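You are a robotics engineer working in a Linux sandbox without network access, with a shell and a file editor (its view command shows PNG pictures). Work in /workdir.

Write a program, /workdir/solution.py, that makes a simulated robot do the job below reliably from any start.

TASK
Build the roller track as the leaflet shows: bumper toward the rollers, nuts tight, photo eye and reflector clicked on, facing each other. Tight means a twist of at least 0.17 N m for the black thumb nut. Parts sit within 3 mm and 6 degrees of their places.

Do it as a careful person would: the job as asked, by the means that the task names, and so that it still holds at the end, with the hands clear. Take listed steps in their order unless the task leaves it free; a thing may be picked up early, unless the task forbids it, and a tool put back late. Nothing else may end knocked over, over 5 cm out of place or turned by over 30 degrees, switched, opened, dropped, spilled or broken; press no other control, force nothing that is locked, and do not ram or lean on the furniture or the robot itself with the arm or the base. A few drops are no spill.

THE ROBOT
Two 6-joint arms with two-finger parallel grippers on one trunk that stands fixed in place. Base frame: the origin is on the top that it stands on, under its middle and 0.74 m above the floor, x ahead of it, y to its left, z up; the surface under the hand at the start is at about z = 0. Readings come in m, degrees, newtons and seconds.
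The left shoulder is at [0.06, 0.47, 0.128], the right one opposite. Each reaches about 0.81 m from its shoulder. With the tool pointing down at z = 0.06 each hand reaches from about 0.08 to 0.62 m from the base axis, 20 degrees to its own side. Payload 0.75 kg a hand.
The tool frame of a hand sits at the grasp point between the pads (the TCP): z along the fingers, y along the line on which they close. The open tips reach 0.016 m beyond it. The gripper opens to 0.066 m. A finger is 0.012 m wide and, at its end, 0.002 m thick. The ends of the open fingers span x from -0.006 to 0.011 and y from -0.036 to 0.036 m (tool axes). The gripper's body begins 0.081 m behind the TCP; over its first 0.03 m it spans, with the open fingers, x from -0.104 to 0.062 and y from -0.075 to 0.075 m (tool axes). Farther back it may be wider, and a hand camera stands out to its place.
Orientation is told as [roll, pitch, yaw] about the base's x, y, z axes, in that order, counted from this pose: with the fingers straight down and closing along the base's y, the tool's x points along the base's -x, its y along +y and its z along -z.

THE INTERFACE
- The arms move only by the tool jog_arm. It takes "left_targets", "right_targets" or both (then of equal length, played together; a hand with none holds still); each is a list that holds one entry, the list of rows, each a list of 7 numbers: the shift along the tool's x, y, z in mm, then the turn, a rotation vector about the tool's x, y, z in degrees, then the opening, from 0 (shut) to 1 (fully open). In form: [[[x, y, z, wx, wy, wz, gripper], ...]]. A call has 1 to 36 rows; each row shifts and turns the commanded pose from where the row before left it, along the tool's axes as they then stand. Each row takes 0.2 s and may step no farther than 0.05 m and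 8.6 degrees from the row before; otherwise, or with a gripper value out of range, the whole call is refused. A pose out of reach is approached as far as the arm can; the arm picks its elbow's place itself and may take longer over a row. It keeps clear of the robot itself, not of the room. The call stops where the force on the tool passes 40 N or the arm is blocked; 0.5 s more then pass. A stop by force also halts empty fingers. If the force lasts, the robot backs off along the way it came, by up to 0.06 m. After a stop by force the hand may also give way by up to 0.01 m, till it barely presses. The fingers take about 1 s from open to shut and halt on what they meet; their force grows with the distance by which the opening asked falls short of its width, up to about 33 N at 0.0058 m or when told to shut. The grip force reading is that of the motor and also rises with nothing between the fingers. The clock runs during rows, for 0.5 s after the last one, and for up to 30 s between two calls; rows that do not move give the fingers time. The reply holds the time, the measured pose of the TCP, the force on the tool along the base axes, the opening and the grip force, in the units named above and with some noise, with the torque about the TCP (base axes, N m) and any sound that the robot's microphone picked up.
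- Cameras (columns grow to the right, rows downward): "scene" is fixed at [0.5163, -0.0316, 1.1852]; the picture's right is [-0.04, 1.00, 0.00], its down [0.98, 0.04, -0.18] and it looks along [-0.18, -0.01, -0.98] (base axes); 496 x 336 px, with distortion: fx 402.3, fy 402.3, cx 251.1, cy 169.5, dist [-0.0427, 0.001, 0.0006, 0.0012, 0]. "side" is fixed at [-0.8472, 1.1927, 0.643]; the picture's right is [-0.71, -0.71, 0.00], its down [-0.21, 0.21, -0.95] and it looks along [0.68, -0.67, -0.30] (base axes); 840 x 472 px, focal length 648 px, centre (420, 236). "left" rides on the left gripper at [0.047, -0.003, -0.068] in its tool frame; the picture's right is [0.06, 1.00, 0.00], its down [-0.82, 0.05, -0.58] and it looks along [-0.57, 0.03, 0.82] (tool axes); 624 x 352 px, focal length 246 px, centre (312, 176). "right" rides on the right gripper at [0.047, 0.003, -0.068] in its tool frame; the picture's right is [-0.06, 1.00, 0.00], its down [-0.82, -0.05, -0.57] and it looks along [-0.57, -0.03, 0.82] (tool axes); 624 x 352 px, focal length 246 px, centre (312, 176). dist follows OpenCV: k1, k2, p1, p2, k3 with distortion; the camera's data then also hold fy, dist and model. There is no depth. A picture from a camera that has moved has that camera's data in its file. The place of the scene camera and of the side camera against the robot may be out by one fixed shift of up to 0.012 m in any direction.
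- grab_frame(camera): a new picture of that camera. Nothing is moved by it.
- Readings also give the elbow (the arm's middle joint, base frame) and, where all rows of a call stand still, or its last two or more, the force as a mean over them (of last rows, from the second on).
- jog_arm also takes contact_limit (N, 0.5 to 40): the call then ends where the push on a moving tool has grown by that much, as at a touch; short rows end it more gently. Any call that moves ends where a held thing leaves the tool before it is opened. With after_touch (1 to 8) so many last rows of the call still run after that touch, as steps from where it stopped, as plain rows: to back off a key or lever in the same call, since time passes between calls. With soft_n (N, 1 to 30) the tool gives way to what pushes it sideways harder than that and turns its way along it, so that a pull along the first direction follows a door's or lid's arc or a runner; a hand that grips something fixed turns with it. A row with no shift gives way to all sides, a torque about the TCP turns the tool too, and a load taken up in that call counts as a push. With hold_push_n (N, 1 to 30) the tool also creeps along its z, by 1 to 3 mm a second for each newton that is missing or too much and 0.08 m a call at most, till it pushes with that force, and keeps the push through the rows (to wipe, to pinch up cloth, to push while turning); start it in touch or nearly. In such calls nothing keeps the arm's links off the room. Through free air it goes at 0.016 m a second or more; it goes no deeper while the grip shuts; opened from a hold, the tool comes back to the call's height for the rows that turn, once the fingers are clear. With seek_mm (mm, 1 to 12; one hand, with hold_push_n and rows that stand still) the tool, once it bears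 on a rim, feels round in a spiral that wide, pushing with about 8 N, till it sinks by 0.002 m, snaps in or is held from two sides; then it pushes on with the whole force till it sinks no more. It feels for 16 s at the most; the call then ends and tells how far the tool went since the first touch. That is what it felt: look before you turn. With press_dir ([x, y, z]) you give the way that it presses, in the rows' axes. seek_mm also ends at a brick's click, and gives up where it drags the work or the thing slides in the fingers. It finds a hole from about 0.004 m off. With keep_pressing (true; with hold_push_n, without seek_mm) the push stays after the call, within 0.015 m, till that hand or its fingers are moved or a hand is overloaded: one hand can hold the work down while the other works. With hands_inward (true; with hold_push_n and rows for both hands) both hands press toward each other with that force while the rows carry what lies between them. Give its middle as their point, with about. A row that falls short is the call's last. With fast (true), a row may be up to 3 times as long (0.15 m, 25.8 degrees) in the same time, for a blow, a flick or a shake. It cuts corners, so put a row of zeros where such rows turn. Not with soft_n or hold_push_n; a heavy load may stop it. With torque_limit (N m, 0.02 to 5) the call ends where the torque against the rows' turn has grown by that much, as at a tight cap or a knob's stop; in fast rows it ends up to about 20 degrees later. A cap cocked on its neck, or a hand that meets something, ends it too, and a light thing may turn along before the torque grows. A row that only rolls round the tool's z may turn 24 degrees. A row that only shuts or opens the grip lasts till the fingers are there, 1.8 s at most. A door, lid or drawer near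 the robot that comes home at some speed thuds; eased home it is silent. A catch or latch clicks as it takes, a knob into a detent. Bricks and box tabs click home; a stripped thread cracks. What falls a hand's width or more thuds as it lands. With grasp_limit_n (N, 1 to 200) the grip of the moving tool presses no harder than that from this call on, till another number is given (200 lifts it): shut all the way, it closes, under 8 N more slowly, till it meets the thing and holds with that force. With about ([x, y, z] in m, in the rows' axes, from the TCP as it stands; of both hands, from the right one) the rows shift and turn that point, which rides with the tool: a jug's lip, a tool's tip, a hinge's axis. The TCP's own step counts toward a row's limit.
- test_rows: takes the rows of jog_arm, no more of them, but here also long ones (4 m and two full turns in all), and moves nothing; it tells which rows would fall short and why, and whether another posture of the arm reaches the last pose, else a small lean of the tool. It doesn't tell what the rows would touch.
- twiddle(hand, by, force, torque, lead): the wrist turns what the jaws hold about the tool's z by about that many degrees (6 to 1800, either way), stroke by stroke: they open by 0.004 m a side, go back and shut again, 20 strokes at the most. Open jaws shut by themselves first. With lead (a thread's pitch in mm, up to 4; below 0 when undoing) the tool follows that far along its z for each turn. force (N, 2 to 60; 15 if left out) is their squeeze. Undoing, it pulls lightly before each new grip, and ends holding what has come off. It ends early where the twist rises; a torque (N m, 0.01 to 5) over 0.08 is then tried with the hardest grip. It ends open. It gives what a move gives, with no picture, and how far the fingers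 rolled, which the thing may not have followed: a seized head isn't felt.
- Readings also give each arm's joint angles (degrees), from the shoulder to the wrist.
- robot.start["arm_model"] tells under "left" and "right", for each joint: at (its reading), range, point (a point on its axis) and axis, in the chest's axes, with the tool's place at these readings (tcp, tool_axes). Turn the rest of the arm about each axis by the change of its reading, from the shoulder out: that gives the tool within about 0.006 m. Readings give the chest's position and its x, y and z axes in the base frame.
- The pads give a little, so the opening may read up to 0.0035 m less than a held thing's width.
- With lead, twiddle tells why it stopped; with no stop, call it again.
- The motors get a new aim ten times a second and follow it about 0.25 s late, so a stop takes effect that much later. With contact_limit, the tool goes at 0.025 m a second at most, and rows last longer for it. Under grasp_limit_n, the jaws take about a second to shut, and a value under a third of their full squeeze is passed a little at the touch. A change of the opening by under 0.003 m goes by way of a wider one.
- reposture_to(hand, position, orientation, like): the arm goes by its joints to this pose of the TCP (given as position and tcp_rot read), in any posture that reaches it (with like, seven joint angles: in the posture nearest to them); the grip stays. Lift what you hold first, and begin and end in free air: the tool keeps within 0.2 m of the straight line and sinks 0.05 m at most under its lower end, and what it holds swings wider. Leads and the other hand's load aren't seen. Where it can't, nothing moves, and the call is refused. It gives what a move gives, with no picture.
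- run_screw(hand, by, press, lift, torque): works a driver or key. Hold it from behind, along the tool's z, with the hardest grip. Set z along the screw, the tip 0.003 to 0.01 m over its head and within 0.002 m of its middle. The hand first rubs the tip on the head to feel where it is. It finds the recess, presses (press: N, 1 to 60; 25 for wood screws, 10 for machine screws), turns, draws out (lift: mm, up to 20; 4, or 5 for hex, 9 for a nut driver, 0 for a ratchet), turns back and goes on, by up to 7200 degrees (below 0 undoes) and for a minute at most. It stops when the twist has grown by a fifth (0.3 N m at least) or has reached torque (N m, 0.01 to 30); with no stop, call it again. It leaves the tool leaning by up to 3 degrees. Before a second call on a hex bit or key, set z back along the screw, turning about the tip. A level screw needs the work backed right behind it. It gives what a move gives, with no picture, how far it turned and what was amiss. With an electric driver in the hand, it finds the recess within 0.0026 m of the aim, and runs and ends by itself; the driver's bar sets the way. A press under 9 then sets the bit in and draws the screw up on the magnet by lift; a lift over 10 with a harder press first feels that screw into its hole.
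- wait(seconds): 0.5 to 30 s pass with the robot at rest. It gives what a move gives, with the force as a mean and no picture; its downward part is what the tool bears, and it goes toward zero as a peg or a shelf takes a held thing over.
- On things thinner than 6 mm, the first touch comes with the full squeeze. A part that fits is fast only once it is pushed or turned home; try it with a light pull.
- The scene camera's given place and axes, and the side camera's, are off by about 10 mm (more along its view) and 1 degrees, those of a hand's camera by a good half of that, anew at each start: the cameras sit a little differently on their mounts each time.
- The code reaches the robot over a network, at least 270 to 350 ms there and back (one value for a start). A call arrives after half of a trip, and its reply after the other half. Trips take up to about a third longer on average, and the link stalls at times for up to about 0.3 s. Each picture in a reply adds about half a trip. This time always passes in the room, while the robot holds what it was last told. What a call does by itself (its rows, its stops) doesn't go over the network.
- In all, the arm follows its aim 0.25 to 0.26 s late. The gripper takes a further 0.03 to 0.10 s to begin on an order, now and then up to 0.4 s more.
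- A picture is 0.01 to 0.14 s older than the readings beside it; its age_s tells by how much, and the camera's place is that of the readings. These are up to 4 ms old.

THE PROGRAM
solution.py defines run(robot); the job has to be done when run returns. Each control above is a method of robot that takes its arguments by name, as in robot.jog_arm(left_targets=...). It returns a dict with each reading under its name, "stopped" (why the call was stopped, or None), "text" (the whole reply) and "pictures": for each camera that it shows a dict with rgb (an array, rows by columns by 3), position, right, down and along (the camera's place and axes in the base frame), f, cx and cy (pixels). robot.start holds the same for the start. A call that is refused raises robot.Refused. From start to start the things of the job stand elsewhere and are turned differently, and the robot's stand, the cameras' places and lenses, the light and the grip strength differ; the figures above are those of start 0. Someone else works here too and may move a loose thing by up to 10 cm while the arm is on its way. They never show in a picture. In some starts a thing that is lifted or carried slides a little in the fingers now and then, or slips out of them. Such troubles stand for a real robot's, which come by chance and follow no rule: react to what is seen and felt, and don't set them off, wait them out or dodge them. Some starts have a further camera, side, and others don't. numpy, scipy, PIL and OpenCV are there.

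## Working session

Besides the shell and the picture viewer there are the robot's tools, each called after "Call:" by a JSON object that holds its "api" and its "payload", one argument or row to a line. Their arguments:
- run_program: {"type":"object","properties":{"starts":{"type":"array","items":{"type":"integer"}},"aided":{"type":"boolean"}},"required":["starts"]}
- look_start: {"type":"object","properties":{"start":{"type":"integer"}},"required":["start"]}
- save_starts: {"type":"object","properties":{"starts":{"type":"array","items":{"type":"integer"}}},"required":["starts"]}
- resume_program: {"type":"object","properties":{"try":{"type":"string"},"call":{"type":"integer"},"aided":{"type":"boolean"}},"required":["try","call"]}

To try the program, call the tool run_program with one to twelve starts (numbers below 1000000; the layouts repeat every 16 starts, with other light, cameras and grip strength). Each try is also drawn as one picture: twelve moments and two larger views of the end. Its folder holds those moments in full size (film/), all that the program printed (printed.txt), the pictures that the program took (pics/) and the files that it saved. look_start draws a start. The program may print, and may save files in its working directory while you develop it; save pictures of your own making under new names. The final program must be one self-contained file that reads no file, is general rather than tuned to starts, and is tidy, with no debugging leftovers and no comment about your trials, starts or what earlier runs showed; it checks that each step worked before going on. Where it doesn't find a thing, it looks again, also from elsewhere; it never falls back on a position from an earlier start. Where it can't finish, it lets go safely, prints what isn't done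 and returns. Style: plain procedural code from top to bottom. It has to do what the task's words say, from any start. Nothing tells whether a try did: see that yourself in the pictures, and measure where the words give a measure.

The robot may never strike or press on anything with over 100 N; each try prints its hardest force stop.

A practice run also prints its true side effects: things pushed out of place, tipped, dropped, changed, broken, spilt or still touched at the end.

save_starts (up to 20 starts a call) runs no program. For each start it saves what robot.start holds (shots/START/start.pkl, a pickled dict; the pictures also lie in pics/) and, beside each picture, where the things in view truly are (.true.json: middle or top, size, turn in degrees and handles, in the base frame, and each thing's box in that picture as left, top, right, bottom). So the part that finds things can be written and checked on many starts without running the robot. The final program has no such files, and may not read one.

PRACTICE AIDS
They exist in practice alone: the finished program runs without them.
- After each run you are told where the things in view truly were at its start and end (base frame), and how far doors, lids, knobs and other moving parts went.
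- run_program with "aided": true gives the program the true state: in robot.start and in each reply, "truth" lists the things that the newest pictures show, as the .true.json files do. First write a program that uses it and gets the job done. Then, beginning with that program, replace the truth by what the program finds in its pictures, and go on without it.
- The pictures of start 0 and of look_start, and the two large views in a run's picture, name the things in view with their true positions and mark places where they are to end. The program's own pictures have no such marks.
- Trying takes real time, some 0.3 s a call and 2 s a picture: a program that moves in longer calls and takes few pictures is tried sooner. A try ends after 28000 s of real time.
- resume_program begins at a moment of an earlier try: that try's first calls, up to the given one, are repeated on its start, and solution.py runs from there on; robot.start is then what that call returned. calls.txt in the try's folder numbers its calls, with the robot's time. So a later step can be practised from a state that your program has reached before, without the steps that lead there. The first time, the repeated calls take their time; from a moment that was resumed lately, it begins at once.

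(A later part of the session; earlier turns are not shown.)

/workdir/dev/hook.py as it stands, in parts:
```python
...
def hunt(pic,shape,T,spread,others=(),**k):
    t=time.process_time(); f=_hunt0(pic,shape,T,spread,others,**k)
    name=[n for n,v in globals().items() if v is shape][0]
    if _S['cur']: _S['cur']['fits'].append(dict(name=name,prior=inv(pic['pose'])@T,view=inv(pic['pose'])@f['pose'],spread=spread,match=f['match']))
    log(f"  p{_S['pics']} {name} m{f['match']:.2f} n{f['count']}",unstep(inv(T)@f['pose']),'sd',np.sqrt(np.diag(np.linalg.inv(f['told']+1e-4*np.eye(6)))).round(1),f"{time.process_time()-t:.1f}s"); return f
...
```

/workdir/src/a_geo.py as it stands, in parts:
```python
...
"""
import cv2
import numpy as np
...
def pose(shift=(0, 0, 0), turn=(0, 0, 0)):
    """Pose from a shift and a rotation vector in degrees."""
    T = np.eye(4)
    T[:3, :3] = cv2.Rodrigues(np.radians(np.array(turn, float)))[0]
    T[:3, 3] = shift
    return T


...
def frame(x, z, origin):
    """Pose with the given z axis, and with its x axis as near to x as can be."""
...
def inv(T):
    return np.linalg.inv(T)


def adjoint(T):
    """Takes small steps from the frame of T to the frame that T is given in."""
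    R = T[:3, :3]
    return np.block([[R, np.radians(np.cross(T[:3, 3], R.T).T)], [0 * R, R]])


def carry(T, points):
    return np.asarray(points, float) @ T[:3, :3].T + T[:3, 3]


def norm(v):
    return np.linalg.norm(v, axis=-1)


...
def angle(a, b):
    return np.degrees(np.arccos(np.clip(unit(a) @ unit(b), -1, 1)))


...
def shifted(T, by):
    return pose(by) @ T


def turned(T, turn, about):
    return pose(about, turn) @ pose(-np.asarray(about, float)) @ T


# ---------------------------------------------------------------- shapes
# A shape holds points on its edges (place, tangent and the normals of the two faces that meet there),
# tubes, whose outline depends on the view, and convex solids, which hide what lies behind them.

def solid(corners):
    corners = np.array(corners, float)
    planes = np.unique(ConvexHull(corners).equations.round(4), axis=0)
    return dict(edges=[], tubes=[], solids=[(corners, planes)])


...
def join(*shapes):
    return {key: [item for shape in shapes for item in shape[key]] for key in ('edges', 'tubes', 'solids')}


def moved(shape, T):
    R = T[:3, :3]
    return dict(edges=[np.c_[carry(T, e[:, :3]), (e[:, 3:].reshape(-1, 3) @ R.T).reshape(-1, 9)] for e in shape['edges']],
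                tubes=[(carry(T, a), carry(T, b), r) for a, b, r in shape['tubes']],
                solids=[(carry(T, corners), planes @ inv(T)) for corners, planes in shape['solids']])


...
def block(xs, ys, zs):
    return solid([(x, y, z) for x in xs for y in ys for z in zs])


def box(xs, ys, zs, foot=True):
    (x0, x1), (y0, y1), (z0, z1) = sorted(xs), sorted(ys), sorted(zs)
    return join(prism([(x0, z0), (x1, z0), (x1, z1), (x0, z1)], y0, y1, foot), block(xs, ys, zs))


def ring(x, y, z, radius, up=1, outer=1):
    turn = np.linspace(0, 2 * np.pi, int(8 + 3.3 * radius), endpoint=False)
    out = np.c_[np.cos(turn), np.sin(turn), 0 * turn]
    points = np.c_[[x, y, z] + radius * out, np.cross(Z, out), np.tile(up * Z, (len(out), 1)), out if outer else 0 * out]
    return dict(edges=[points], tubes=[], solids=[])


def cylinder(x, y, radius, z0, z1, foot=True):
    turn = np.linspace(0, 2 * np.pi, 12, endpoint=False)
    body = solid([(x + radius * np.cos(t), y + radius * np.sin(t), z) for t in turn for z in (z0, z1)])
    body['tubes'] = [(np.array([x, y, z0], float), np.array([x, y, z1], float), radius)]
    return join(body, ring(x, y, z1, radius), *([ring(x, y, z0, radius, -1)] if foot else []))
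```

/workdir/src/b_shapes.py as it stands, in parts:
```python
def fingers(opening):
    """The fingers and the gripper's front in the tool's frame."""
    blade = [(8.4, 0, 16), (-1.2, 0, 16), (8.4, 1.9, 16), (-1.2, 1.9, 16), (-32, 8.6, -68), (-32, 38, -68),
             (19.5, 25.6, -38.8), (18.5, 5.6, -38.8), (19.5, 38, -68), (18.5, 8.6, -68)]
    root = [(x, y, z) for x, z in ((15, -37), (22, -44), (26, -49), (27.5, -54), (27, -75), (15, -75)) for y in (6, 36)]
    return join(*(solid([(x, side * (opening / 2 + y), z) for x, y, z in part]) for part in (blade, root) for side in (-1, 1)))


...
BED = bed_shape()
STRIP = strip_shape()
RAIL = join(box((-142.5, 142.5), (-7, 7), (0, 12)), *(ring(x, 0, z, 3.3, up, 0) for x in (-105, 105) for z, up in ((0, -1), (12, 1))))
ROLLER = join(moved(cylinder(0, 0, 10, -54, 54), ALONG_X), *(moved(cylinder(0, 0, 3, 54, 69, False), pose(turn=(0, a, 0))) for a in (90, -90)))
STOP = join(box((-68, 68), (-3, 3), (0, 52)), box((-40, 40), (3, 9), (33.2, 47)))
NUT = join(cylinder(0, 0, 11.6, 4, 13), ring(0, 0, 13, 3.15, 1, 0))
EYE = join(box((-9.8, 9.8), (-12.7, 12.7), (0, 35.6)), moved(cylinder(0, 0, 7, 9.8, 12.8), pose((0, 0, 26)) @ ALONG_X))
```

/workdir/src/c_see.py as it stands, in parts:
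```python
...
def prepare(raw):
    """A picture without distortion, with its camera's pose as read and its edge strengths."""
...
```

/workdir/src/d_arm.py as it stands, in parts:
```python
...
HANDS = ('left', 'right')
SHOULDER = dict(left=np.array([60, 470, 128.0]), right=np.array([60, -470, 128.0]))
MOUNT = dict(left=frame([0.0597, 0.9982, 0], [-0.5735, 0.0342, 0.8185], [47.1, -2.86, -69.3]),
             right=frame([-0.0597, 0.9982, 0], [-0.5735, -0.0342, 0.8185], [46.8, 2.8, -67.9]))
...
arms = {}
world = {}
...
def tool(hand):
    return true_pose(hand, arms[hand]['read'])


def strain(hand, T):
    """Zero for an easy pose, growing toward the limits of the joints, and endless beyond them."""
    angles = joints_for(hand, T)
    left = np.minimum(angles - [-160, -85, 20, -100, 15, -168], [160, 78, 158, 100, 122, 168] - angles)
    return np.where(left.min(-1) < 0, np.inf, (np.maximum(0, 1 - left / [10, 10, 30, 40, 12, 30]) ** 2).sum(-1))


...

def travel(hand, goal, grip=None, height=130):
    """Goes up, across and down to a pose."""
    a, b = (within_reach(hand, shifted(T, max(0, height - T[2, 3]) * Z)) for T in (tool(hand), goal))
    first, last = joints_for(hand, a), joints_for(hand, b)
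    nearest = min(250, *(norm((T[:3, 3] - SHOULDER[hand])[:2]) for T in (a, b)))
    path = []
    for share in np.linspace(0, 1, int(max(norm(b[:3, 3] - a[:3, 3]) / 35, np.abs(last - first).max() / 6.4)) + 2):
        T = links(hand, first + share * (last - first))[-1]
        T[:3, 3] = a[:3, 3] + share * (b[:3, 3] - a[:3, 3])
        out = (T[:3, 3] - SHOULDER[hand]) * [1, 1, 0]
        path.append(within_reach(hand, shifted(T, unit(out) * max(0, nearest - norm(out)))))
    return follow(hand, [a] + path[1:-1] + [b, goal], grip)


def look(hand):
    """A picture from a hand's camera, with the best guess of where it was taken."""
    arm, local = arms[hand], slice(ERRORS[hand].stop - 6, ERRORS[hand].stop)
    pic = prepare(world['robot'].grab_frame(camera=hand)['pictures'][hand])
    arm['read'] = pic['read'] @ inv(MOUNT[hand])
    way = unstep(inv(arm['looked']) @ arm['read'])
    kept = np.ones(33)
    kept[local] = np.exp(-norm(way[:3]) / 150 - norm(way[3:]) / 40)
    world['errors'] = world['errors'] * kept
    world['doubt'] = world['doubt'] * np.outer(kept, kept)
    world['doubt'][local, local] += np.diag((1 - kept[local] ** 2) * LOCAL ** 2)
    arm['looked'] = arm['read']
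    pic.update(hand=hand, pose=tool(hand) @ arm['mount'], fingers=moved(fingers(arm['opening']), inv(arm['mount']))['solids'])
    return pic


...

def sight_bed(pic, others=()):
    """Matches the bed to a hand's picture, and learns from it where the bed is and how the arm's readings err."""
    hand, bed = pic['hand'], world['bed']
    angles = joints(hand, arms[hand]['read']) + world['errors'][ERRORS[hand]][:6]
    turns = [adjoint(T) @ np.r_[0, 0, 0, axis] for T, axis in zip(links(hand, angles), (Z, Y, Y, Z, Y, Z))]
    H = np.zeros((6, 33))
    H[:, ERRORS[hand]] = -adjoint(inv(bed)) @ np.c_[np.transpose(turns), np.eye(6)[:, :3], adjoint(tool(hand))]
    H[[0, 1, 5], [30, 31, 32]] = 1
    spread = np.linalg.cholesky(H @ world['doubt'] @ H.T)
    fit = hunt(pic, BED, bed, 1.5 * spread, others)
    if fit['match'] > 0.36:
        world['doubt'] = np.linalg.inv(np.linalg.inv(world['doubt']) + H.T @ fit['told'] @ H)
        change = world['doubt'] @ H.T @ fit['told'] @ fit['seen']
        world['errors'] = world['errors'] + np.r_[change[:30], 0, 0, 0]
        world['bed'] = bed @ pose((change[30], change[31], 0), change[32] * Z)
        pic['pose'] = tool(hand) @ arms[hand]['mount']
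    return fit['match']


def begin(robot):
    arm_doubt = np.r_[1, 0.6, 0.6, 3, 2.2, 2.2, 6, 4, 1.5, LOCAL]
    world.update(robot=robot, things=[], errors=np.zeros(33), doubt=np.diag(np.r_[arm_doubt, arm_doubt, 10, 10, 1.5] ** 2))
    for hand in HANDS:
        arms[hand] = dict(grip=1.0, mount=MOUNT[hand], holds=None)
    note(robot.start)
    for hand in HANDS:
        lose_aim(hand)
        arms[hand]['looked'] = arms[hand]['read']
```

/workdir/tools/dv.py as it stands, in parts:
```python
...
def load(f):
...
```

View /workdir/v/a.png

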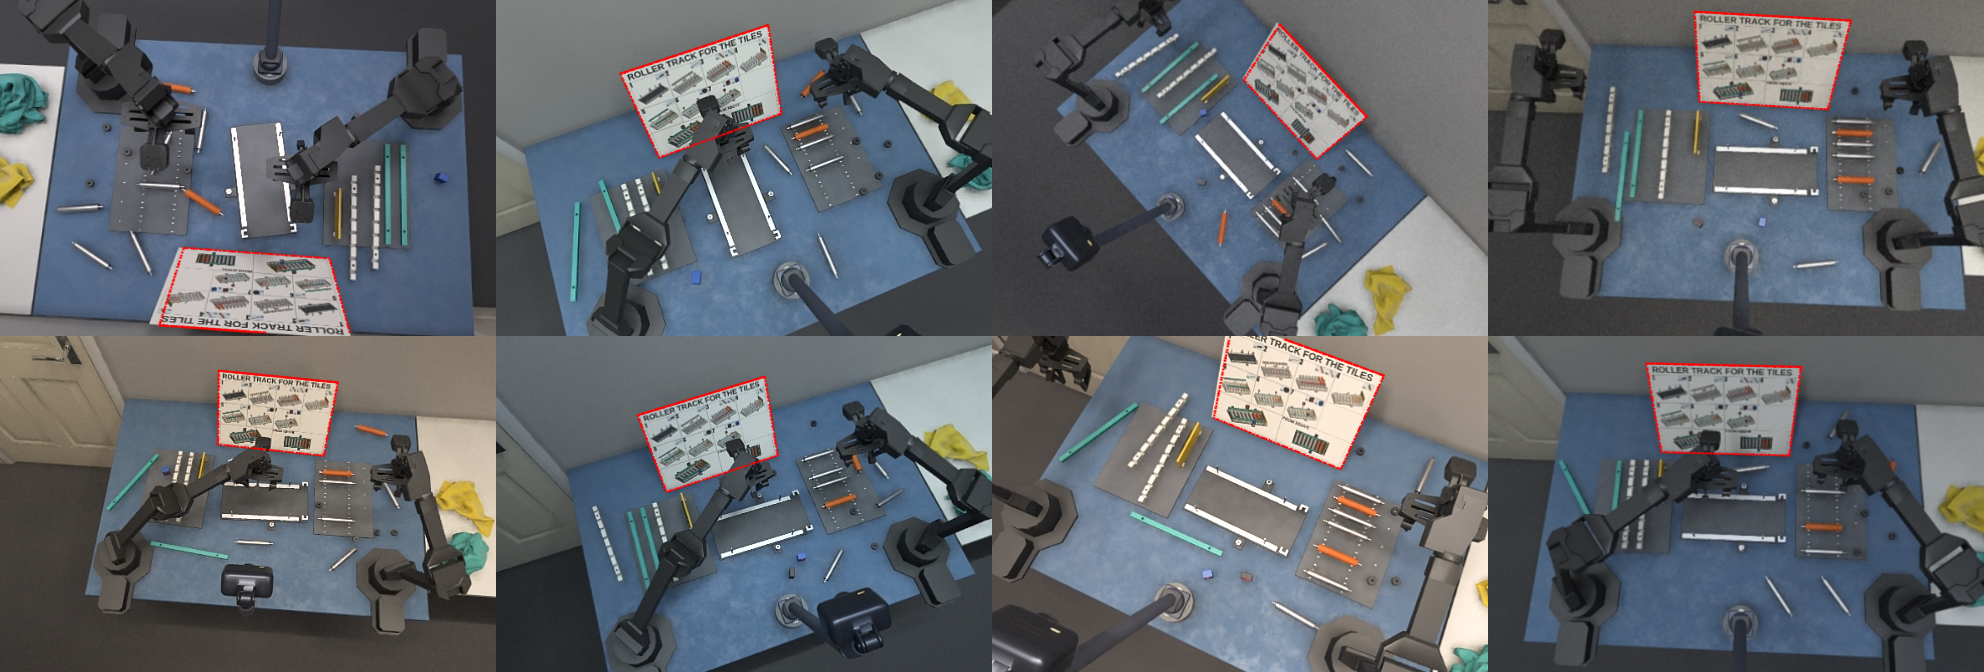

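```bash
cd /workdir
python - <<'E'
s=open('/workdir/src/b_shapes.py').read()
s+='''REFLECTOR = box((-7.7, 7.7), (-14.6, 14.6), (0, 35.6))
LEAFLET = moved(box((0, 1.5), (-210, 210), (0, 300)), pose(turn=(0, 32, 0)))
BODY = join(block((-109, 67), (-80, 80), (-200, -77)), block((35, 60), (-14, 14), (-81, -58)))
'''
open('/workdir/src/b_shapes.py','w').write(s)
s=open('/workdir/src/a_geo.py').read()
s=s.replace('''def turned(T, turn, about):
    return pose(about, turn) @ pose(-np.asarray(about, float)) @ T
''','''def turned(T, turn, about):
    return pose(about, turn) @ pose(-np.asarray(about, float)) @ T


def spin(axis, degrees):
    return pose(turn=np.asarray(axis) * degrees)


def loose(T, about, mm, degrees):
    """A spread for track: likely shifts along and turns about the axes of the frame that T is given in."""
    sizes = np.diag(np.r_[np.ones(3) * mm, np.ones(3) * degrees])
    return adjoint(inv(T) @ pose(carry(T, about))) @ sizes
''')
s+='''

def cloud(shape, gap=3.0):
    """Points on the surfaces of a shape's solids."""
    points = []
    for corners, _ in shape['solids']:
        for a, b, c in corners[ConvexHull(corners).simplices]:
            count = int(max(norm(b - a), norm(c - a), norm(c - b)) / gap) + 1
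            u, v = np.mgrid[:count + 1, :count + 1].reshape(2, -1, 1) / count
            points.append((a + u * (b - a) + v * (c - a))[(u + v)[:, 0] < 1.001])
    points = np.vstack(points)
    return points[np.unique((points * 1.3 / gap).round(), axis=0, return_index=True)[1]]
'''
open('/workdir/src/a_geo.py','w').write(s)
E
cat > src/e_plan.py <<'E'


# ---------------------------------------------------------------- the parts, and how to hold them

def grips(points, closings, approach, turns, depth, width, fee=0.0):
    """Tool poses in a part's frame, each with the width held and a cost. The fingertips reach depth beyond the point."""
    out = []
    for point in points:
        for closing in closings:
            for turn in turns:
                along = carry(spin(closing, turn), approach(closing))
                T = frame(np.cross(closing, along), along, point) @ pose((-3.2, 0, depth - 16))
                out.append((T, width, fee + 0.6 * (turn / 45) ** 2 + (point[0] / 60) ** 2))
    return out


def kind(shape, count, handles, twins, entry):
    """Twins are the turns that leave a part as it was. It starts to go in when it is entry above its place."""
    points = cloud(shape)
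    poses, widths, fees = (np.array(column) for column in zip(*handles))
    return dict(shape=shape, count=count, cloud=points, middle=(points.min(0) + points.max(0)) / 2, twins=np.array(twins),
                grips=poses, widths=widths, fees=fees, entry=entry)


def bar_grips(height, depth, thickness):
    stations, leans = (0, -35, 35, -70, 70), np.arange(-45, 46, 7.5)
    return (grips([(x, 0, height) for x in stations], (Y, -Y), lambda closing: -Z, leans, depth, 14)
            + grips([(x, 0, thickness / 2) for x in stations], (Z, -Z), lambda closing: Y, leans, 2.5, thickness)
            + grips([(x, 0, thickness / 2) for x in stations], (Z, -Z), lambda closing: -Y, leans, 2.5, thickness))


def head_grips(across, along):
    leans = range(-90, 91, 10)
    return (grips([(0, 0, 21)], (Y, -Y), lambda closing: -Z, leans, 4, across)
            + grips([(0, 0, 21)], (X, -X), lambda closing: -Z, leans, 4, along, 0.5))


ROUND = range(0, 360, 15)
HALF_TURN = [np.eye(4), spin(Z, 180)]
ROLLER_GRIPS = grips([(x, 0, 0) for x in (0, -18, 18, -36, 36)], [carry(spin(X, a), Y) for a in ROUND],
                     lambda closing: np.cross(X, closing), range(-45, 46, 15), 4.5, 20)
ROLLER_TWINS = [flip @ spin(X, a) for flip in HALF_TURN for a in ROUND]
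KINDS = {
    'strip': kind(STRIP, 2, bar_grips(11, 6, 20), HALF_TURN, 48),
    'steel roller': kind(ROLLER, 6, ROLLER_GRIPS, ROLLER_TWINS, 11),
    'orange roller': kind(ROLLER, 2, ROLLER_GRIPS, ROLLER_TWINS, 11),
    'end stop': kind(STOP, 1, grips([(x, 3, 41) for x in (0, -20, 20)], (Y, -Y), lambda closing: -Z, np.arange(-45, 46, 7.5), 6, 12),
                     [np.eye(4)], 33),
    'rail': kind(RAIL, 2, bar_grips(8, 4.5, 12), HALF_TURN, 28),
    'nut': kind(NUT, 4, grips([(0, 0, 8.5)], [carry(spin(Z, a), Y) for a in ROUND], lambda closing: -Z, range(-90, 91, 10), 4.5, 23.2),
                [spin(Z, a) for a in ROUND], 16),
    'photo eye': kind(EYE, 1, head_grips(25.4, 25), [np.eye(4)], 9),
    'reflector': kind(REFLECTOR, 1, head_grips(29.2, 17), [np.eye(4)], 9)}
BED_CLOUD = cloud(BED)


def where(thing):
    """The pose of a thing, which is kept in the frame of what bears it: a hand, the bed or the table."""
    base = tool(thing['on']) if thing['on'] in HANDS else world['bed'] if thing['on'] == 'bed' else np.eye(4)
    return base @ thing['pose']


def hand_over(thing, bearer):
    T = where(thing)
    thing.update(on=bearer, pose=np.eye(4))
    thing['pose'] = inv(where(thing)) @ T


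def middle(thing):
    return carry(where(thing), KINDS[thing['kind']]['middle'])


def fixtures():
    """Points on what stands tall: the leaflet, the wall behind it, the camera's pole and the feet of the arms."""
    lean = world['pole'] * np.array([0.35, 0.35, 0.5])
    rod = solid([end + (x, y, 0) for end in (60 * Z, lean) for x in (-25, 25) for y in (-25, 25)])
    feet = [cylinder(x, y, radius, 0, top) for x, y, _ in SHOULDER.values() for radius, top in ((105, 15), (65, 130))]
    wall = moved(join(LEAFLET, block((172, 173), (-750, 750), (0, 480)), block((20, 170), (-150, 150), (0, 20))), world['leaflet'])
    return np.vstack([cloud(join(rod, cylinder(0, 0, 45, 0, 80), *feet), 8), cloud(wall, 12)])


def obstacles(but=None):
    things = [carry(where(t), KINDS[t['kind']]['cloud']) for t in world['things'] if t is not but and t['on'] not in HANDS]
    return np.vstack([world['fixtures'], carry(world['bed'], BED_CLOUD), *things])


@functools.cache
def gripper(width, opening):
    """The solids of a hand whose fingers move between the width and the opening."""
    swept = zip(fingers(width)['solids'], fingers(opening)['solids'])
    return join(BODY, *(solid(np.vstack([a[0], b[0]])) for a, b in swept))['solids']


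def clearance(T, solids, points, floor=0.0):
    """How far the solids, at T, stay from the points and from the floor, up to 20 mm."""
    least, local = 20.0, carry(inv(T), points)
    for corners, planes in solids:
        near = local[(local[:, 2] > corners[:, 2].min() - 20) & (local[:, 2] < corners[:, 2].max() + 20)]
        near = near[((near > corners.min(0) - 20) & (near < corners.max(0) + 20)).all(1)]
        least = min(least, 2 * (carry(T, corners)[:, 2].min() - floor), (near @ planes[:, :3].T + planes[:, 3]).max(1).min(initial=20))
    return least


def crowding(T, width, points, floor):
    """The cost of standing at T with the fingers around something this wide, and the best opening for it."""
    points = points[norm(points - carry(T, -70 * Z)) < 210]
    best = (-np.inf, width)
    for gap in (8, 5, 3.5, 2):
        if gap > best[0]:
            best = max(best, (min(gap, clearance(T, gripper(width, width + 2 * gap), points, floor)), width + 2 * gap))
    return (np.inf if best[0] < -3 else (max(0, 6 - best[0]) / 3) ** 2), best[1]


def effort(hand, T, rise):
    """The cost of working at T and this far above it, for one pose or many. It counts a steep view as best."""
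    slant = np.degrees(np.arccos(-T[..., 2, :3] @ MOUNT[hand][:3, 2]))
    lean = np.degrees(np.arccos(np.clip(-T[..., 2, 2], -1, 1)))
    cost = np.maximum(strain(hand, T), strain(hand, shifted(T, rise * Z))) * 2 + (np.maximum(0, slant - 50) / 15) ** 2
    return np.where(lean > 56, np.inf, cost + 0.3 * (lean / 45) ** 2)


def plan_place(hand, thing, grip, width, goal, points, bound=np.inf):
    """The best of the twin poses at a goal for a thing in this grip: its cost, the thing's pose and the opening."""
    twins = goal @ KINDS[thing['kind']]['twins']
    costs, best = effort(hand, twins @ grip, KINDS[thing['kind']]['entry'] + 10), (bound, None, None)
    for k in np.argsort(costs)[:12]:
        if costs[k] < best[0]:
            cost, opening = crowding(twins[k] @ grip, width, points, 0)
            best = min(best, (costs[k] + cost, twins[k], opening), key=lambda way: way[0])
    return best


def plan_move(thing, goal, hands=HANDS, bound=30.0):
    """The best hand and grip for taking a thing to a goal, or None."""
    its, start, points = KINDS[thing['kind']], where(thing), obstacles(thing)
    floor = max(0, carry(start, its['cloud'])[:, 2].min())
    ways = []
    for hand in hands:
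        taking = its['fees'] + effort(hand, start @ its['grips'], 45)
        fine = np.flatnonzero(taking < bound)
        putting = effort(hand, (goal @ its['twins'])[:, None] @ its['grips'][fine], its['entry'] + 10).min(0)
        ways += [(taking[k] + cost, taking[k], hand, k) for k, cost in zip(fine, putting)]
    best = None
    for least, taking, hand, k in sorted(ways)[:150]:
        if least < bound - 0.05:
            cost, opening = crowding(start @ its['grips'][k], its['widths'][k], points, floor)
            if least + cost < bound:
                putting, end, _ = plan_place(hand, thing, its['grips'][k], its['widths'][k], goal, points, bound - taking - cost)
                if end is not None:
                    bound = taking + cost + putting
                    best = dict(cost=bound, thing=thing, hand=hand, grip=its['grips'][k], width=its['widths'][k], opening=opening, end=end)
    return best


def places():
    """What the leaflet puts where, step by step, in the bed's frame."""
    return [[('strip', pose((0, y, 18.1))) for y in (-65, 65)],
            [('orange roller' if k > 5 else 'steel roller', pose((35 * (k - 3.5), 0, 30.1), 90 * Z)) for k in range(8)],
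            [('end stop', pose((161.9, 0, 9.4), 90 * Z))],
            [('rail', pose((0, y, 38.1))) for y in (-65, 65)],
            [('nut', pose((x, y, 50.1))) for x in (-105, 105) for y in (-65, 65)],
            [('photo eye', pose((42, -97, 36.7), 90 * Z)), ('reflector', pose((42, 97, 36.7), -90 * Z))]]
E
sed -i 's/^import cv2$/import functools\n\nimport cv2/' src/a_geo.py
cat > dev/plan1.py <<'E'
exec(open('/workdir/tools/dv.py').read())
exec(open('/workdir/dev/tru.py').read())
for s in map(int,sys.argv[1:]):
    seen={}
    for f in sorted(glob.glob(f'shots/{s}/pics/*.true.json')):
        for t in json.load(open(f))['things']: seen[(t['name'],tuple(t['centre']))]=t
    sc=prepare(pickle.load(open(f'shots/{s}/start.pkl','rb'))['pictures']['scene'])
    world.update(errors=np.zeros(33),pole=sc['pose'][:3,3],leaflet=pose((540,0,0))); from_truth(list(seen.values())); world['fixtures']=fixtures()
    t0=time.time(); out=[]
    for stepk in places()[:5]:
        stepk=sorted(stepk,key=lambda p:-norm((world['bed']@p[1])[:2,3]-SHOULDER['right' if 'ro' in p[0] else 'left'][:2]))
        for name,T in stepk:
            c=[plan_move(t,world['bed']@T) for t in world['things'] if t['kind']==name and t['on']=='table']
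            if not c: continue
            c=[p for p in c if p]
            if not c: out.append(name[:3]+':NONE'); world['things'].append(dict(kind=name,on='bed',pose=T)); continue
            p=min(c,key=lambda p:p['cost']); lean=lambda T:angle(T[:3,2],-Z)
            out.append(f"{name[:3]}:{p['hand'][0]}{p['cost']:.1f}/{lean(where(p['thing'])@p['grip']):.0f},{lean(p['end']@p['grip']):.0f},g{(p['opening']-p['width'])/2:.0f}")
            if name!='nut': p['thing'].update(on='bed',pose=T)
    print(s,f'{time.time()-t0:.0f}s',' '.join(out))
E
cat > dev/tru.py <<'E'
def from_truth(L):
    world['things']=[]
    for t in L:
        c=np.array(t['centre'])*1000; n=t['name']; R=pose(c,(0,0,t['yaw']))
        if 'bed' in n: world['bed']=R@pose((-13.5,0,-33)); continue
        k={'white bearing strip':'strip','teal guide rail':'rail','steel roller':'steel roller','orange brake roller':'orange roller','yellow end stop':'end stop','black thumb nut':'nut'}[n]
        T={'strip':R@pose((0,0,-10)),'rail':R@pose((0,0,-6)),'end stop':R@pose((0,0,-26),(0,0,180))@pose(turn=(0,0,-90))@pose((0,-3,0)),'nut':R@pose((0,0,-6.5))}.get(k,R@pose(turn=(0,0,90)))
        if k=='end stop': T=pose(c-[0,3,26],(0,0,t['yaw']+90))
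        world['things'].append(dict(kind=k,on='table',pose=T))
E
python dev/plan1.py 0 1 2 3 4 5 6 7 & python dev/plan1.py 8 9 10 11 12 13 14 15; wait
```

```text
8 17s str:l0.5/0,0,g8 str:l0.1/0,0,g8 ste:r0.1/0,30,g8 ste:r0.1/0,30,g8 ste:r0.2/0,30,g8 ste:r0.1/0,0,g8 ste:r0.2/0,0,g8 ste:r3.4/15,0,g4 ora:r0.1/0,0,g8 ora:r0.1/0,0,g8 end:NONE rai:l1.1/0,0,g8 rai:l0.7/0,0,g8 nut:r4.4/0,0,g8 nut:r4.4/0,0,g8 nut:r12.0/20,20,g8 nut:r7.3/10,10,g8
9 12s str:l0.5/0,0,g8 str:l0.1/0,0,g8 ste:r0.2/0,30,g8 ste:r0.1/0,30,g8 ste:r0.2/0,30,g8 ste:r0.1/0,30,g8 ste:r0.4/0,0,g8 ste:r1.2/15,0,g4 ora:r0.1/0,0,g8 ora:r0.1/0,0,g8 end:NONE rai:l1.1/0,0,g8 rai:l0.7/0,0,g8 nut:r4.4/0,0,g8 nut:r4.4/0,0,g8 nut:NONE nut:r8.8/20,20,g8
10 13s str:l1.1/15,15,g8 str:l0.4/8,8,g8 ste:r0.2/15,21,g8 ste:r0.2/0,30,g8 ste:r0.2/0,0,g5 ste:r0.2/0,0,g5 ste:r0.3/0,0,g8 ste:r3.7/21,21,g2 ora:r0.1/0,0,g8 ora:r0.1/0,0,g8 end:NONE rai:r1.0/0,0,g8 rai:l1.0/0,0,g8 nut:r4.4/0,0,g8 nut:r4.4/0,0,g8 nut:r9.0/20,20,g8 nut:r5.3/0,0,g8
11 13s str:l0.7/15,15,g8 str:l0.1/0,0,g8 ste:r0.1/0,30,g8 ste:r0.1/0,30,g8 ste:r0.2/0,30,g8 ste:r0.2/0,0,g8 ste:r0.4/15,21,g8 ste:r1.3/15,0,g4 ora:r0.1/0,0,g8 ora:r0.1/0,0,g8 end:NONE rai:l1.6/8,8,g8 rai:l0.7/0,0,g8 nut:r4.4/0,0,g8 nut:r4.4/0,0,g8 nut:r11.7/20,20,g8 nut:r7.1/10,10,g8
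12 22s str:NONE str:l0.1/0,0,g8 ora:r0.0/0,0,g8 ora:r0.2/0,30,g5 ste:r0.1/0,30,g8 ste:r0.2/0,30,g8 ste:r0.2/0,0,g8 ste:r0.1/0,0,g8 ste:r0.3/0,0,g8 ste:r4.4/21,21,g2 end:l0.5/23,23,g8 rai:NONE rai:l0.7/0,0,g8 nut:r4.4/0,0,g8 nut:r4.4/0,0,g8 nut:r4.5/0,0,g8 nut:r4.4/0,0,g8
13 16s str:l0.6/0,0,g8 str:l0.1/0,0,g8 ste:r0.2/0,30,g8 ste:r0.1/0,30,g8 ste:r0.2/0,30,g5 ste:r0.2/0,30,g5 ste:r0.2/0,0,g5 ste:r0.4/15,21,g8 ora:r0.1/0,0,g8 ora:r0.3/15,21,g8 end:NONE rai:l1.1/0,0,g8 rai:l0.7/0,0,g8 nut:r4.4/0,0,g8 nut:r4.4/0,0,g8 nut:NONE nut:r8.8/20,20,g8
14 16s str:l0.2/0,0,g8 str:l0.1/0,0,g8 ste:l0.3/15,15,g8 ste:r0.3/15,33,g8 ste:r0.2/0,30,g8 ste:r0.3/15,21,g8 ste:l1.2/15,21,g8 ste:r4.1/21,15,g4 ora:r0.1/0,0,g8 ora:r1.1/15,21,g8 end:NONE rai:l0.7/0,0,g8 rai:l0.7/0,0,g8 nut:r4.4/0,0,g8 nut:r4.4/0,0,g8 nut:NONE nut:NONE
15 18s str:l0.5/0,0,g8 str:l0.6/0,0,g8 ste:r0.1/0,30,g8 ste:r0.1/0,30,g8 ste:r0.2/0,30,g8 ste:r0.2/0,0,g8 ste:r0.2/0,0,g8 ste:r0.3/0,0,g8 ora:r0.1/0,0,g8 ora:r8.3/30,0,g2 end:NONE rai:l1.0/0,0,g8 rai:l0.8/0,0,g8 nut:r4.5/0,0,g8 nut:r4.5/0,0,g8 nut:r10.0/20,20,g8 nut:r8.9/20,20,g8
0 20s str:l5.4/30,30,g5 str:l0.9/0,0,g5 ora:r0.1/0,30,g8 ora:r0.3/15,21,g8 ste:r0.1/0,30,g8 ste:r0.1/0,30,g8 ste:r0.1/0,0,g8 ste:r0.1/0,30,g8 ste:r0.1/0,0,g8 ste:r1.5/0,0,g8 end:l0.5/23,23,g8 rai:l5.2/30,30,g8 rai:l0.7/0,0,g8 nut:r5.0/0,0,g8 nut:r4.4/0,0,g8 nut:r12.5/20,20,g8 nut:r4.4/0,0,g8
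1 17s str:l2.4/15,15,g8 str:l0.1/0,0,g8 ora:r0.2/0,30,g8 ora:r0.2/0,30,g8 ste:r0.1/0,30,g8 ste:r0.1/0,30,g8 ste:r0.1/0,0,g8 ste:r0.2/0,0,g8 ste:r1.1/15,0,g4 ste:r6.6/30,30,g8 end:l0.4/23,23,g8 rai:l3.2/15,15,g8 rai:l0.7/0,0,g8 nut:r6.0/0,0,g8 nut:r4.4/0,0,g8 nut:NONE nut:r4.4/0,0,g8
2 16s str:l0.2/0,0,g8 str:l0.1/0,0,g8 ste:r0.3/15,21,g8 ste:r0.3/0,30,g8 ste:r0.2/0,30,g8 ste:r0.2/0,30,g8 ste:r0.2/0,30,g5 ste:r2.0/15,30,g4 ora:r0.1/0,30,g8 ora:r0.1/0,0,g8 end:l0.0/0,0,g8 rai:l0.7/0,0,g8 rai:l0.7/0,0,g8 nut:r6.0/0,0,g8 nut:r4.5/0,0,g8 nut:NONE nut:r8.6/10,10,g8
3 11s str:l0.7/15,15,g8 str:l0.1/0,0,g8 ste:r0.1/0,30,g8 ste:r0.1/0,30,g8 ste:r0.2/0,30,g8 ste:r0.2/0,30,g5 ste:r0.1/0,0,g8 ste:r0.9/15,0,g4 ora:r0.1/0,0,g8 ora:r0.1/0,0,g8 end:NONE rai:l1.3/0,0,g8 rai:l0.7/0,0,g8 nut:r4.4/0,0,g8 nut:r4.4/0,0,g8 nut:NONE nut:r7.7/10,10,g8
4 22s str:l0.9/8,8,g8 str:l0.3/0,0,g8 ste:r0.0/0,15,g8 ste:r0.2/0,30,g8 ste:r0.2/0,0,g5 ste:r0.2/0,0,g5 ste:r0.8/15,21,g8 ste:r1.4/15,0,g4 ora:r0.1/0,0,g8 ora:r0.2/0,0,g8 end:NONE rai:l1.6/8,8,g8 rai:l1.1/0,0,g8 nut:r4.4/0,0,g8 nut:r4.4/0,0,g8 nut:r7.1/10,10,g5 nut:r4.6/0,0,g8
5 22s str:l0.7/15,15,g8 str:l0.1/0,0,g8 ste:l0.0/0,0,g8 ste:r0.1/0,30,g8 ste:r0.2/0,30,g5 ste:r0.3/15,21,g8 ste:r0.5/15,21,g8 ste:l1.3/15,15,g8 ora:r0.1/0,0,g8 ora:r1.3/15,0,g4 end:NONE rai:l1.3/0,0,g8 rai:l0.7/0,0,g8 nut:r4.4/0,0,g8 nut:r4.4/0,0,g8 nut:r12.1/20,20,g8 nut:r7.2/10,10,g8
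6 19s str:l0.8/15,15,g8 str:l0.3/0,0,g5 ora:r0.6/15,21,g5 ora:r0.4/0,30,g5 ste:r0.2/0,30,g8 ste:r0.1/0,30,g8 ste:r0.1/0,30,g8 ste:r0.2/0,30,g8 ste:r1.2/15,30,g4 ste:r1.3/15,0,g4 end:l0.3/23,23,g8 rai:l1.4/0,0,g8 rai:l0.7/0,0,g8 nut:r7.3/10,10,g8 nut:r4.4/0,0,g8 nut:NONE nut:r7.6/10,10,g8
7 21s str:l0.1/0,0,g8 str:l0.1/0,0,g8 ste:r0.6/15,33,g8 ste:r0.2/0,30,g8 ste:r0.2/0,30,g8 ste:r0.4/0,30,g8 ste:r0.4/15,21,g8 ste:r2.1/15,0,g4 ora:r0.1/0,0,g8 ora:r0.3/15,21,g8 end:l2.7/38,38,g8 rai:l0.7/0,0,g8 rai:l0.7/0,0,g8 nut:r4.4/0,0,g8 nut:r4.4/0,0,g8 nut:l5.4/0,0,g8 nut:l5.4/0,0,g8
```

```bash
cd /workdir; python - <<'E'
s=open('src/b_shapes.py').read()
s=s.replace("NUT = join(cylinder(0, 0, 11.6, 4, 13), ring(0, 0, 13, 3.15, 1, 0))","NUT = join(cylinder(0, 0, 11.6, 4, 13), ring(0, 0, 13, 3.15, 1, 0), block((-5, 5), (-5, 5), (0, 4)))")
open('src/b_shapes.py','w').write(s)
s=open('src/d_arm.py').read()
a=s.index('def travel('); b=s.index('def look(')
s=s[:a]+s[b:]
s=s.replace('''def sight_bed(pic, others=()):''','''def sight_bed(pic):''')
s=s.replace("fit = hunt(pic, BED, bed, 1.5 * spread, others)","fit = hunt(pic, built(), bed, 1.5 * spread, blocking(pic, [t for t in world['things'] if not part_of_frame(t)], False))")
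s=s.replace("arms[hand] = dict(grip=1.0, mount=MOUNT[hand], holds=None)","arms[hand] = dict(grip=1.0, mount=MOUNT[hand])")
open('src/d_arm.py','w').write(s)
s=open('src/e_plan.py').read()
s=s.replace("[(x, 3, 41) for x in (0, -20, 20)]","[(x, 3, 41) for x in (0, -18, 18, -32, 32)]")
a=s.index('def plan_move('); b=s.index('def places(')
s=s[:a]+'''def takings(thing, hand):
    """The cost of each grip on a thing as it lies, without regard to what is around it."""
    its = KINDS[thing['kind']]
    return its['fees'] + effort(hand, where(thing) @ its['grips'], 45)


def puttings(thing, hand, goal):
    its = KINDS[thing['kind']]
    return effort(hand, (goal @ its['twins'])[:, None] @ its['grips'], its['entry'] + 10).min(0)


def hold(thing, hand, k, points):
    """One grip on a thing, with what it costs to get the fingers there."""
    its, T = KINDS[thing['kind']], where(thing)
    cost, opening = crowding(T @ its['grips'][k], its['widths'][k], points, max(0, carry(T, its['cloud'])[:, 2].min()))
    return dict(cost=cost, thing=thing, hand=hand, k=k, grip=its['grips'][k], width=its['widths'][k], opening=opening)


def plan_move(thing, goal, bound=25.0):
    """The best hand and grip for taking a thing straight to a goal, or None."""
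    points, ways, best = obstacles(thing), [], None
    for hand in HANDS:
        taking = takings(thing, hand)
        ways += [(cost, taking[k], hand, k) for k, cost in enumerate(taking + puttings(thing, hand, goal))]
    for least, taking, hand, k in sorted(ways)[:150]:
        if least < bound - 0.05:
            way = hold(thing, hand, k, points)
            if least + way['cost'] < bound:
                putting, end, _ = plan_place(hand, thing, way['grip'], way['width'], goal, points, bound - taking - way['cost'])
                if end is not None:
                    bound = taking + way['cost'] + putting
                    best = dict(way, cost=bound)
    return best


def plan_meeting(giver, grip, width, taker, other, other_width):
    """A pose in the air at which a thing goes from the giver's grip to the taker's other grip, with its cost."""
    a, b = grip[:3, 2], other[:3, 2]
    apart = carry(grip, -100 * Z) - carry(other, -100 * Z)
    between = frame(apart * (1 if giver == 'left' else -1), -a - b, (grip[:3, 3] + other[:3, 3]) / 2)
    spots = np.array([pose((290, 0, 170), yaw * Z) for yaw in (90, 60, 120, 30, 150)]) @ inv(between)
    costs = strain(giver, spots @ grip) + strain(taker, spots @ other) + 0.1 * np.arange(5)
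    if not np.isfinite(costs.min()) or norm(grip[:3, 3] - other[:3, 3]) < 30 or a @ b < -0.5:
        return np.inf, None
    room = clearance(shifted(inv(grip) @ other, 0 * Z), gripper(other_width, other_width + 20), gripper_cloud(width), -np.inf)
    return (np.inf if room < 10 else costs.min() + (20 - room) / 5), spots[costs.argmin()]


@functools.cache
def gripper_cloud(width):
    return cloud(dict(solids=gripper(width, width + 20)), 7)


def plan_handover(thing, goal, bound=25.0):
    """The best way to a goal with a change of hands in the air, or None."""
    its, points, best = KINDS[thing['kind']], obstacles(thing), None
    for giver, taker in (HANDS, HANDS[::-1]):
        taking, putting = takings(thing, giver), its['fees'] + puttings(thing, taker, goal)
        firsts = [hold(thing, giver, k, points) for k in np.argsort(taking)[:70] if taking[k] < bound]
        seconds = [(its['fees'][k] + plan_place(taker, thing, its['grips'][k], its['widths'][k], goal, points)[0], k)
                   for k in np.argsort(putting)[:70] if putting[k] < bound and firsts]
        pairs = sorted((taking[way['k']] + way['cost'] + cost, n, k) for n, way in enumerate(firsts) for cost, k in seconds)
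        for least, n, k in pairs[:2500]:
            if least < bound:
                way = firsts[n]
                cost, spot = plan_meeting(giver, way['grip'], way['width'], taker, its['grips'][k], its['widths'][k])
                if least + cost < bound:
                    bound = least + cost
                    best = dict(way, cost=bound, meeting=spot, then=dict(hold(thing, taker, k, points), opening=its['widths'][k] + 20))
    return best


'''+s[b:]
s=s.replace("room = clearance(shifted(inv(grip) @ other, 0 * Z),","room = clearance(inv(grip) @ other,")
open('src/e_plan.py','w').write(s)
s=open('dev/plan1.py').read()
s=s.replace("c=[plan_move(t,world['bed']@T) for","c=[plan_move(t,world['bed']@T,6 if name!='nut' else 25) or plan_handover(t,world['bed']@T) for")
s=s.replace("{lean(p['end']@p['grip']):.0f},","{'H%.0f,%.0f,%.0f'%(p['grip'][0,3],p['then']['grip'][0,3],lean(p['then']['grip'])) if 'then' in p else ''},").replace("for stepk in places()[:5]:","for stepk in places()[:1]+places()[2:5]:")
open('dev/plan1.py','w').write(s)
E
python dev/plan1.py 0 1 2 3 4 5 6 7 & python dev/plan1.py 8 9 10 11 12 13 14 15; wait
```

```text
Traceback (most recent call last):
  File "/workdir/dev/plan1.py", line 13, in <module>
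    c=[plan_move(t,world['bed']@T,6 if name!='nut' else 25) or plan_handover(t,world['bed']@T) for t in world['things'] if t['kind']==name and t['on']=='table']
                                                               ~~~~~~~~~~~~~^^^^^^^^^^^^^^^^^^
  File "/workdir/src/e_plan.py", line 198, in plan_handover
    cost, spot = plan_meeting(giver, way['grip'], way['width'], taker, its['grips'][k], its['widths'][k])
                 ~~~~~~~~~~~~^^^^^^^^^^^^^^^^^^^^^^^^^^^^^^^^^^^^^^^^^^^^^^^^^^^^^^^^^^^^^^^^^^^^^^^^^^^^
  File "/workdir/src/e_plan.py", line 173, in plan_meeting
    spots = np.array([pose((290, 0, 170), yaw * Z) for yaw in (90, 60, 120, 30, 150)]) @ inv(between)
                                                                                         ~~~^^^^^^^^^
  File "/workdir/src/a_geo.py", line 46, in inv
    return np.linalg.inv(T)
           ~~~~~~~~~~~~~^^^
numpy.linalg.LinAlgError: Singular matrix
Traceback (most recent call last):
  File "/workdir/dev/plan1.py", line 13, in <module>
    c=[plan_move(t,world['bed']@T,6 if name!='nut' else 25) or plan_handover(t,world['bed']@T) for t in world['things'] if t['kind']==name and t['on']=='table']
                                                               ~~~~~~~~~~~~~^^^^^^^^^^^^^^^^^^
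  File "/workdir/src/e_plan.py", line 198, in plan_handover
    cost, spot = plan_meeting(giver, way['grip'], way['width'], taker, its['grips'][k], its['widths'][k])
                 ~~~~~~~~~~~~^^^^^^^^^^^^^^^^^^^^^^^^^^^^^^^^^^^^^^^^^^^^^^^^^^^^^^^^^^^^^^^^^^^^^^^^^^^^
  File "/workdir/src/e_plan.py", line 173, in plan_meeting
    spots = np.array([pose((290, 0, 170), yaw * Z) for yaw in (90, 60, 120, 30, 150)]) @ inv(between)
                                                                                         ~~~^^^^^^^^^
  File "/workdir/src/a_geo.py", line 46, in inv
    return np.linalg.inv(T)
           ~~~~~~~~~~~~~^^^
numpy.linalg.LinAlgError: Singular matrix
```

```bash
cd /workdir; python - <<'E'
s=open('src/e_plan.py').read()
s=s.replace('''    apart = carry(grip, -100 * Z) - carry(other, -100 * Z)
''','''    apart = carry(grip, -100 * Z) - carry(other, -100 * Z)
    if norm(grip[:3, 3] - other[:3, 3]) < 30 or norm(apart) < 110 or a @ b < -0.5:
        return np.inf, None
''')
s=s.replace("    if not np.isfinite(costs.min()) or norm(grip[:3, 3] - other[:3, 3]) < 30 or a @ b < -0.5:\n        return np.inf, None\n","")
open('src/e_plan.py','w').write(s)
E
python dev/plan1.py 0 1 2 3 4 5 6 7 & python dev/plan1.py 8 9 10 11 12 13 14 15; wait
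```

```text
0 23s str:l3.2/23,H-77,39,8,g5 str:l0.1/0,,g8 end:l0.5/23,,g8 rai:l5.2/30,,g8 rai:l0.7/0,,g8 nut:r0.4/10,,g8 nut:r0.3/10,,g8 nut:r1.8/30,,g8 nut:r0.4/0,,g8
1 22s str:l2.4/15,,g8 str:l0.1/0,,g8 end:l0.4/8,,g8 rai:l3.2/15,,g8 rai:l0.7/0,,g8 nut:r0.6/10,,g8 nut:r0.3/10,,g8 nut:r2.0/30,,g8 nut:r0.4/0,,g8
2 17s str:l0.2/0,,g8 str:l0.1/0,,g8 end:l0.0/0,,g8 rai:l0.7/0,,g8 rai:l0.7/0,,g8 nut:r0.4/10,,g8 nut:r0.4/10,,g8 nut:r2.6/40,,g8 nut:r1.8/20,,g8
3 22s str:l0.7/15,,g8 str:l0.1/0,,g8 end:NONE rai:l1.3/0,,g8 rai:l0.7/0,,g8 nut:r0.4/0,,g8 nut:r0.4/0,,g8 nut:r1.4/30,,g8 nut:r0.7/20,,g8
4 21s str:l0.9/8,,g8 str:l0.3/0,,g8 end:NONE rai:l1.6/8,,g8 rai:l1.1/0,,g8 nut:r0.4/0,,g8 nut:r0.4/0,,g8 nut:r0.7/20,,g8 nut:r0.3/10,,g8
5 17s str:l0.7/15,,g8 str:l0.1/0,,g8 end:NONE rai:l1.3/0,,g8 rai:l0.7/0,,g8 nut:r0.4/0,,g8 nut:r0.4/0,,g8 nut:r1.4/30,,g8 nut:r0.6/20,,g8
6 22s str:l0.8/15,,g8 str:l0.3/0,,g5 end:l0.3/23,,g8 rai:l1.4/0,,g8 rai:l0.7/0,,g8 nut:r0.7/20,,g8 nut:r0.3/10,,g8 nut:r2.6/40,,g8 nut:r1.0/20,,g8
7 21s str:l0.1/0,,g8 str:l0.1/0,,g8 end:l2.7/38,,g8 rai:l0.7/0,,g8 rai:l0.7/0,,g8 nut:r0.4/0,,g8 nut:r0.4/0,,g8 nut:l0.5/10,,g8 nut:l0.5/10,,g8
8 19s str:l0.5/0,,g8 str:l0.1/0,,g8 end:NONE rai:l1.1/0,,g8 rai:l0.7/0,,g8 nut:r0.4/0,,g8 nut:r0.4/0,,g8 nut:r1.3/30,,g8 nut:r0.6/20,,g8
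9 14s str:l0.5/0,,g8 str:l0.1/0,,g8 end:NONE rai:l1.1/0,,g8 rai:l0.7/0,,g8 nut:r0.4/0,,g8 nut:r0.4/0,,g8 nut:r1.8/30,,g8 nut:r0.9/20,,g8
10 16s str:l1.1/15,,g8 str:l0.4/8,,g8 end:NONE rai:r1.0/0,,g8 rai:l1.0/0,,g8 nut:r0.4/0,,g8 nut:r0.4/0,,g8 nut:r1.0/20,,g8 nut:r0.4/10,,g8
11 17s str:l0.7/15,,g8 str:l0.1/0,,g8 end:NONE rai:l1.6/8,,g8 rai:l0.7/0,,g8 nut:r0.4/0,,g8 nut:r0.4/0,,g8 nut:r1.3/30,,g8 nut:r0.6/20,,g8
12 42s str:l2.0/38,H44,-41,15,g8 str:l0.1/0,,g8 end:l0.5/23,,g8 rai:l3.4/38,H45,-41,15,g8 rai:l0.7/0,,g8 nut:r0.4/0,,g8 nut:r0.3/10,,g8 nut:r0.4/10,,g8 nut:r0.3/10,,g8
13 23s str:l0.6/0,,g8 str:l0.1/0,,g8 end:NONE rai:l1.1/0,,g8 rai:l0.7/0,,g8 nut:r0.4/0,,g8 nut:r0.4/0,,g8 nut:r2.0/30,,g8 nut:r0.9/20,,g8
14 24s str:l0.2/0,,g8 str:l0.1/0,,g8 end:NONE rai:l0.7/0,,g8 rai:l0.7/0,,g8 nut:r0.4/10,,g8 nut:r0.4/0,,g8 nut:r3.5/40,,g8 nut:r1.8/30,,g8
15 22s str:l0.5/0,,g8 str:l0.6/0,,g8 end:NONE rai:l1.0/0,,g8 rai:l0.8/0,,g8 nut:r0.4/10,,g8 nut:r0.4/10,,g8 nut:r1.5/30,,g8 nut:r0.9/20,,g8
```

```bash
cd /workdir; cat > dev/plan2.py <<'E'
exec(open('/workdir/dev/plan1.py').read().split("    t0=time")[0])
t=[t for t in world['things'] if t['kind']=='end stop'][0]; goal=world['bed']@places()[2][0][1]; its=KINDS['end stop']; pts=obstacles(t)
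print(where(t),goal)
a=takings(t,'left'); b=puttings(t,'right',goal)
for k in range(78,104): print(k,its['grips'][k][:3,3],its['grips'][k][:3,2],its['grips'][k][:3,0],a[k],b[k],hold(t,'left',k,pts)['cost'],plan_place('right',t,its['grips'][k],12,goal,pts)[0])
E
python dev/plan2.py 4
```

```text
[[  1.     0.02   0.   371.  ]
 [ -0.02   1.     0.   152.  ]
 [  0.     0.     1.     8.  ]
 [  0.     0.     0.     1.  ]] [[   1.     0.     0.   265. ]
 [   0.     1.     0.  -214.4]
 [   0.     0.     1.     9.4]
 [   0.     0.     0.     1. ]]
78 [-36.81   3.    50.33] [ 0.71  0.   -0.71] [-0.71  0.   -0.71] 5.216017616481185 4.306335962916044 0.0 4.306335962916044
79 [-35.55   3.    50.88] [ 0.61  0.   -0.79] [-0.79  0.   -0.61] 3.165129514735165 2.464018403624054 0.0 2.464018403624054
80 [-34.23   3.    51.26] [ 0.5   0.   -0.87] [-0.87  0.   -0.5 ] 1.688911672107947 1.1378005609968358 0.0 1.1378005609968358
81 [-32.87   3.    51.46] [ 0.38  0.   -0.92] [-0.92  0.   -0.38] 0.76206372454522 0.3276192801007755 0.0 0.3276192801007755
82 [-31.5    3.    51.49] [ 0.26  0.   -0.97] [-0.97  0.   -0.26] 0.38445382923018456 0.033342718119073494 0.0 0.033342718119073494
83 [-30.13   3.    51.33] [ 0.13  0.   -0.99] [-0.99  0.   -0.13] 0.3094444444454117 0.008333333334300577 0.0 0.008333333334300577
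84 [-28.8   3.   51. ] [ 0.  0. -1.] [-1.  0.  0.] 0.2844444444454172 9.72769835084006e-13 0.0 9.72769835084006e-13
85 [-27.52   3.    50.5 ] [-0.13  0.   -0.99] [-0.99  0.    0.13] 0.3094444444454117 0.008333333334300577 0.0 0.008333333334300577
86 [-26.32   3.    49.83] [-0.26  0.   -0.97] [-0.97  0.    0.26] 0.38444444444539483 0.033333333334283746 0.0 0.033333333334283746
87 [-25.22   3.    49.01] [-0.38  0.   -0.92] [-0.92  0.    0.38] 0.5094444444453666 0.07500000000092223 0.0 0.07500000000092223
88 [-24.23   3.    48.06] [-0.5   0.   -0.87] [-0.87  0.    0.5 ] 0.6844444444453266 0.13333333333421546 0.0 0.13333333333421546
89 [-23.37   3.    46.99] [-0.61  0.   -0.79] [-0.79  0.    0.61] 0.9094444444452742 0.20833333333416307 0.0 0.20833333333416307
90 [-22.67   3.    45.81] [-0.71  0.   -0.71] [-0.71  0.    0.71] 1.2810550354991777 0.30000000000076393 0.0 0.3311418810051804
91 [-27.19   3.    50.33] [-0.71  0.   -0.71] [ 0.71  0.   -0.71] 5.316837070174479 4.616657696216371 0.0 4.647799577220788
92 [-28.45   3.    50.88] [-0.61  0.   -0.79] [ 0.79  0.   -0.61] 3.2813795296850206 2.6742550146241926 0.0 2.6742550146241926
93 [-29.77   3.    51.26] [-0.5   0.   -0.87] [ 0.87  0.   -0.5 ] 1.7831288356640254 1.2461335201854211 0.0 1.2461335201854211
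94 [-31.13   3.    51.46] [-0.38  0.   -0.92] [ 0.92  0.   -0.38] 0.8175071535851672 0.35350355194852306 0.0 0.35350355194852306
95 [-32.5    3.    51.49] [-0.26  0.   -0.97] [ 0.97  0.   -0.26] 0.399228467496594 0.033342718119073494 0.0 0.033342718119073494
96 [-33.87   3.    51.33] [-0.13  0.   -0.99] [ 0.99  0.   -0.13] 0.3094444444454117 0.008333333334300577 0.0 0.008333333334300577
97 [-35.2   3.   51. ] [ 0.  0. -1.] [1. 0. 0.] 0.2844444444454172 9.72769835084006e-13 0.0 9.72769835084006e-13
98 [-36.48   3.    50.5 ] [ 0.13  0.   -0.99] [0.99 0.   0.13] 0.3094444444454117 0.008333333334300577 0.0 0.008333333334300577
99 [-37.68   3.    49.83] [ 0.26  0.   -0.97] [0.97 0.   0.26] 0.38444444444539483 0.033333333334283746 0.0 0.033333333334283746
100 [-38.78   3.    49.01] [ 0.38  0.   -0.92] [0.92 0.   0.38] 0.5094444444453666 0.07500000000092223 0.0 0.07500000000092223
101 [-39.77   3.    48.06] [ 0.5   0.   -0.87] [0.87 0.   0.5 ] 0.6844444444453266 0.13333333333421546 0.0 0.13333333333421546
102 [-40.63   3.    46.99] [ 0.61  0.   -0.79] [0.79 0.   0.61] 0.9094444444452742 0.20833333333416307 0.0 0.20833333333416307
103 [-41.33   3.    45.81] [ 0.71  0.   -0.71] [0.71 0.   0.71] 1.2168082322277407 0.30000000000076393 0.0 0.30000000000076393
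```

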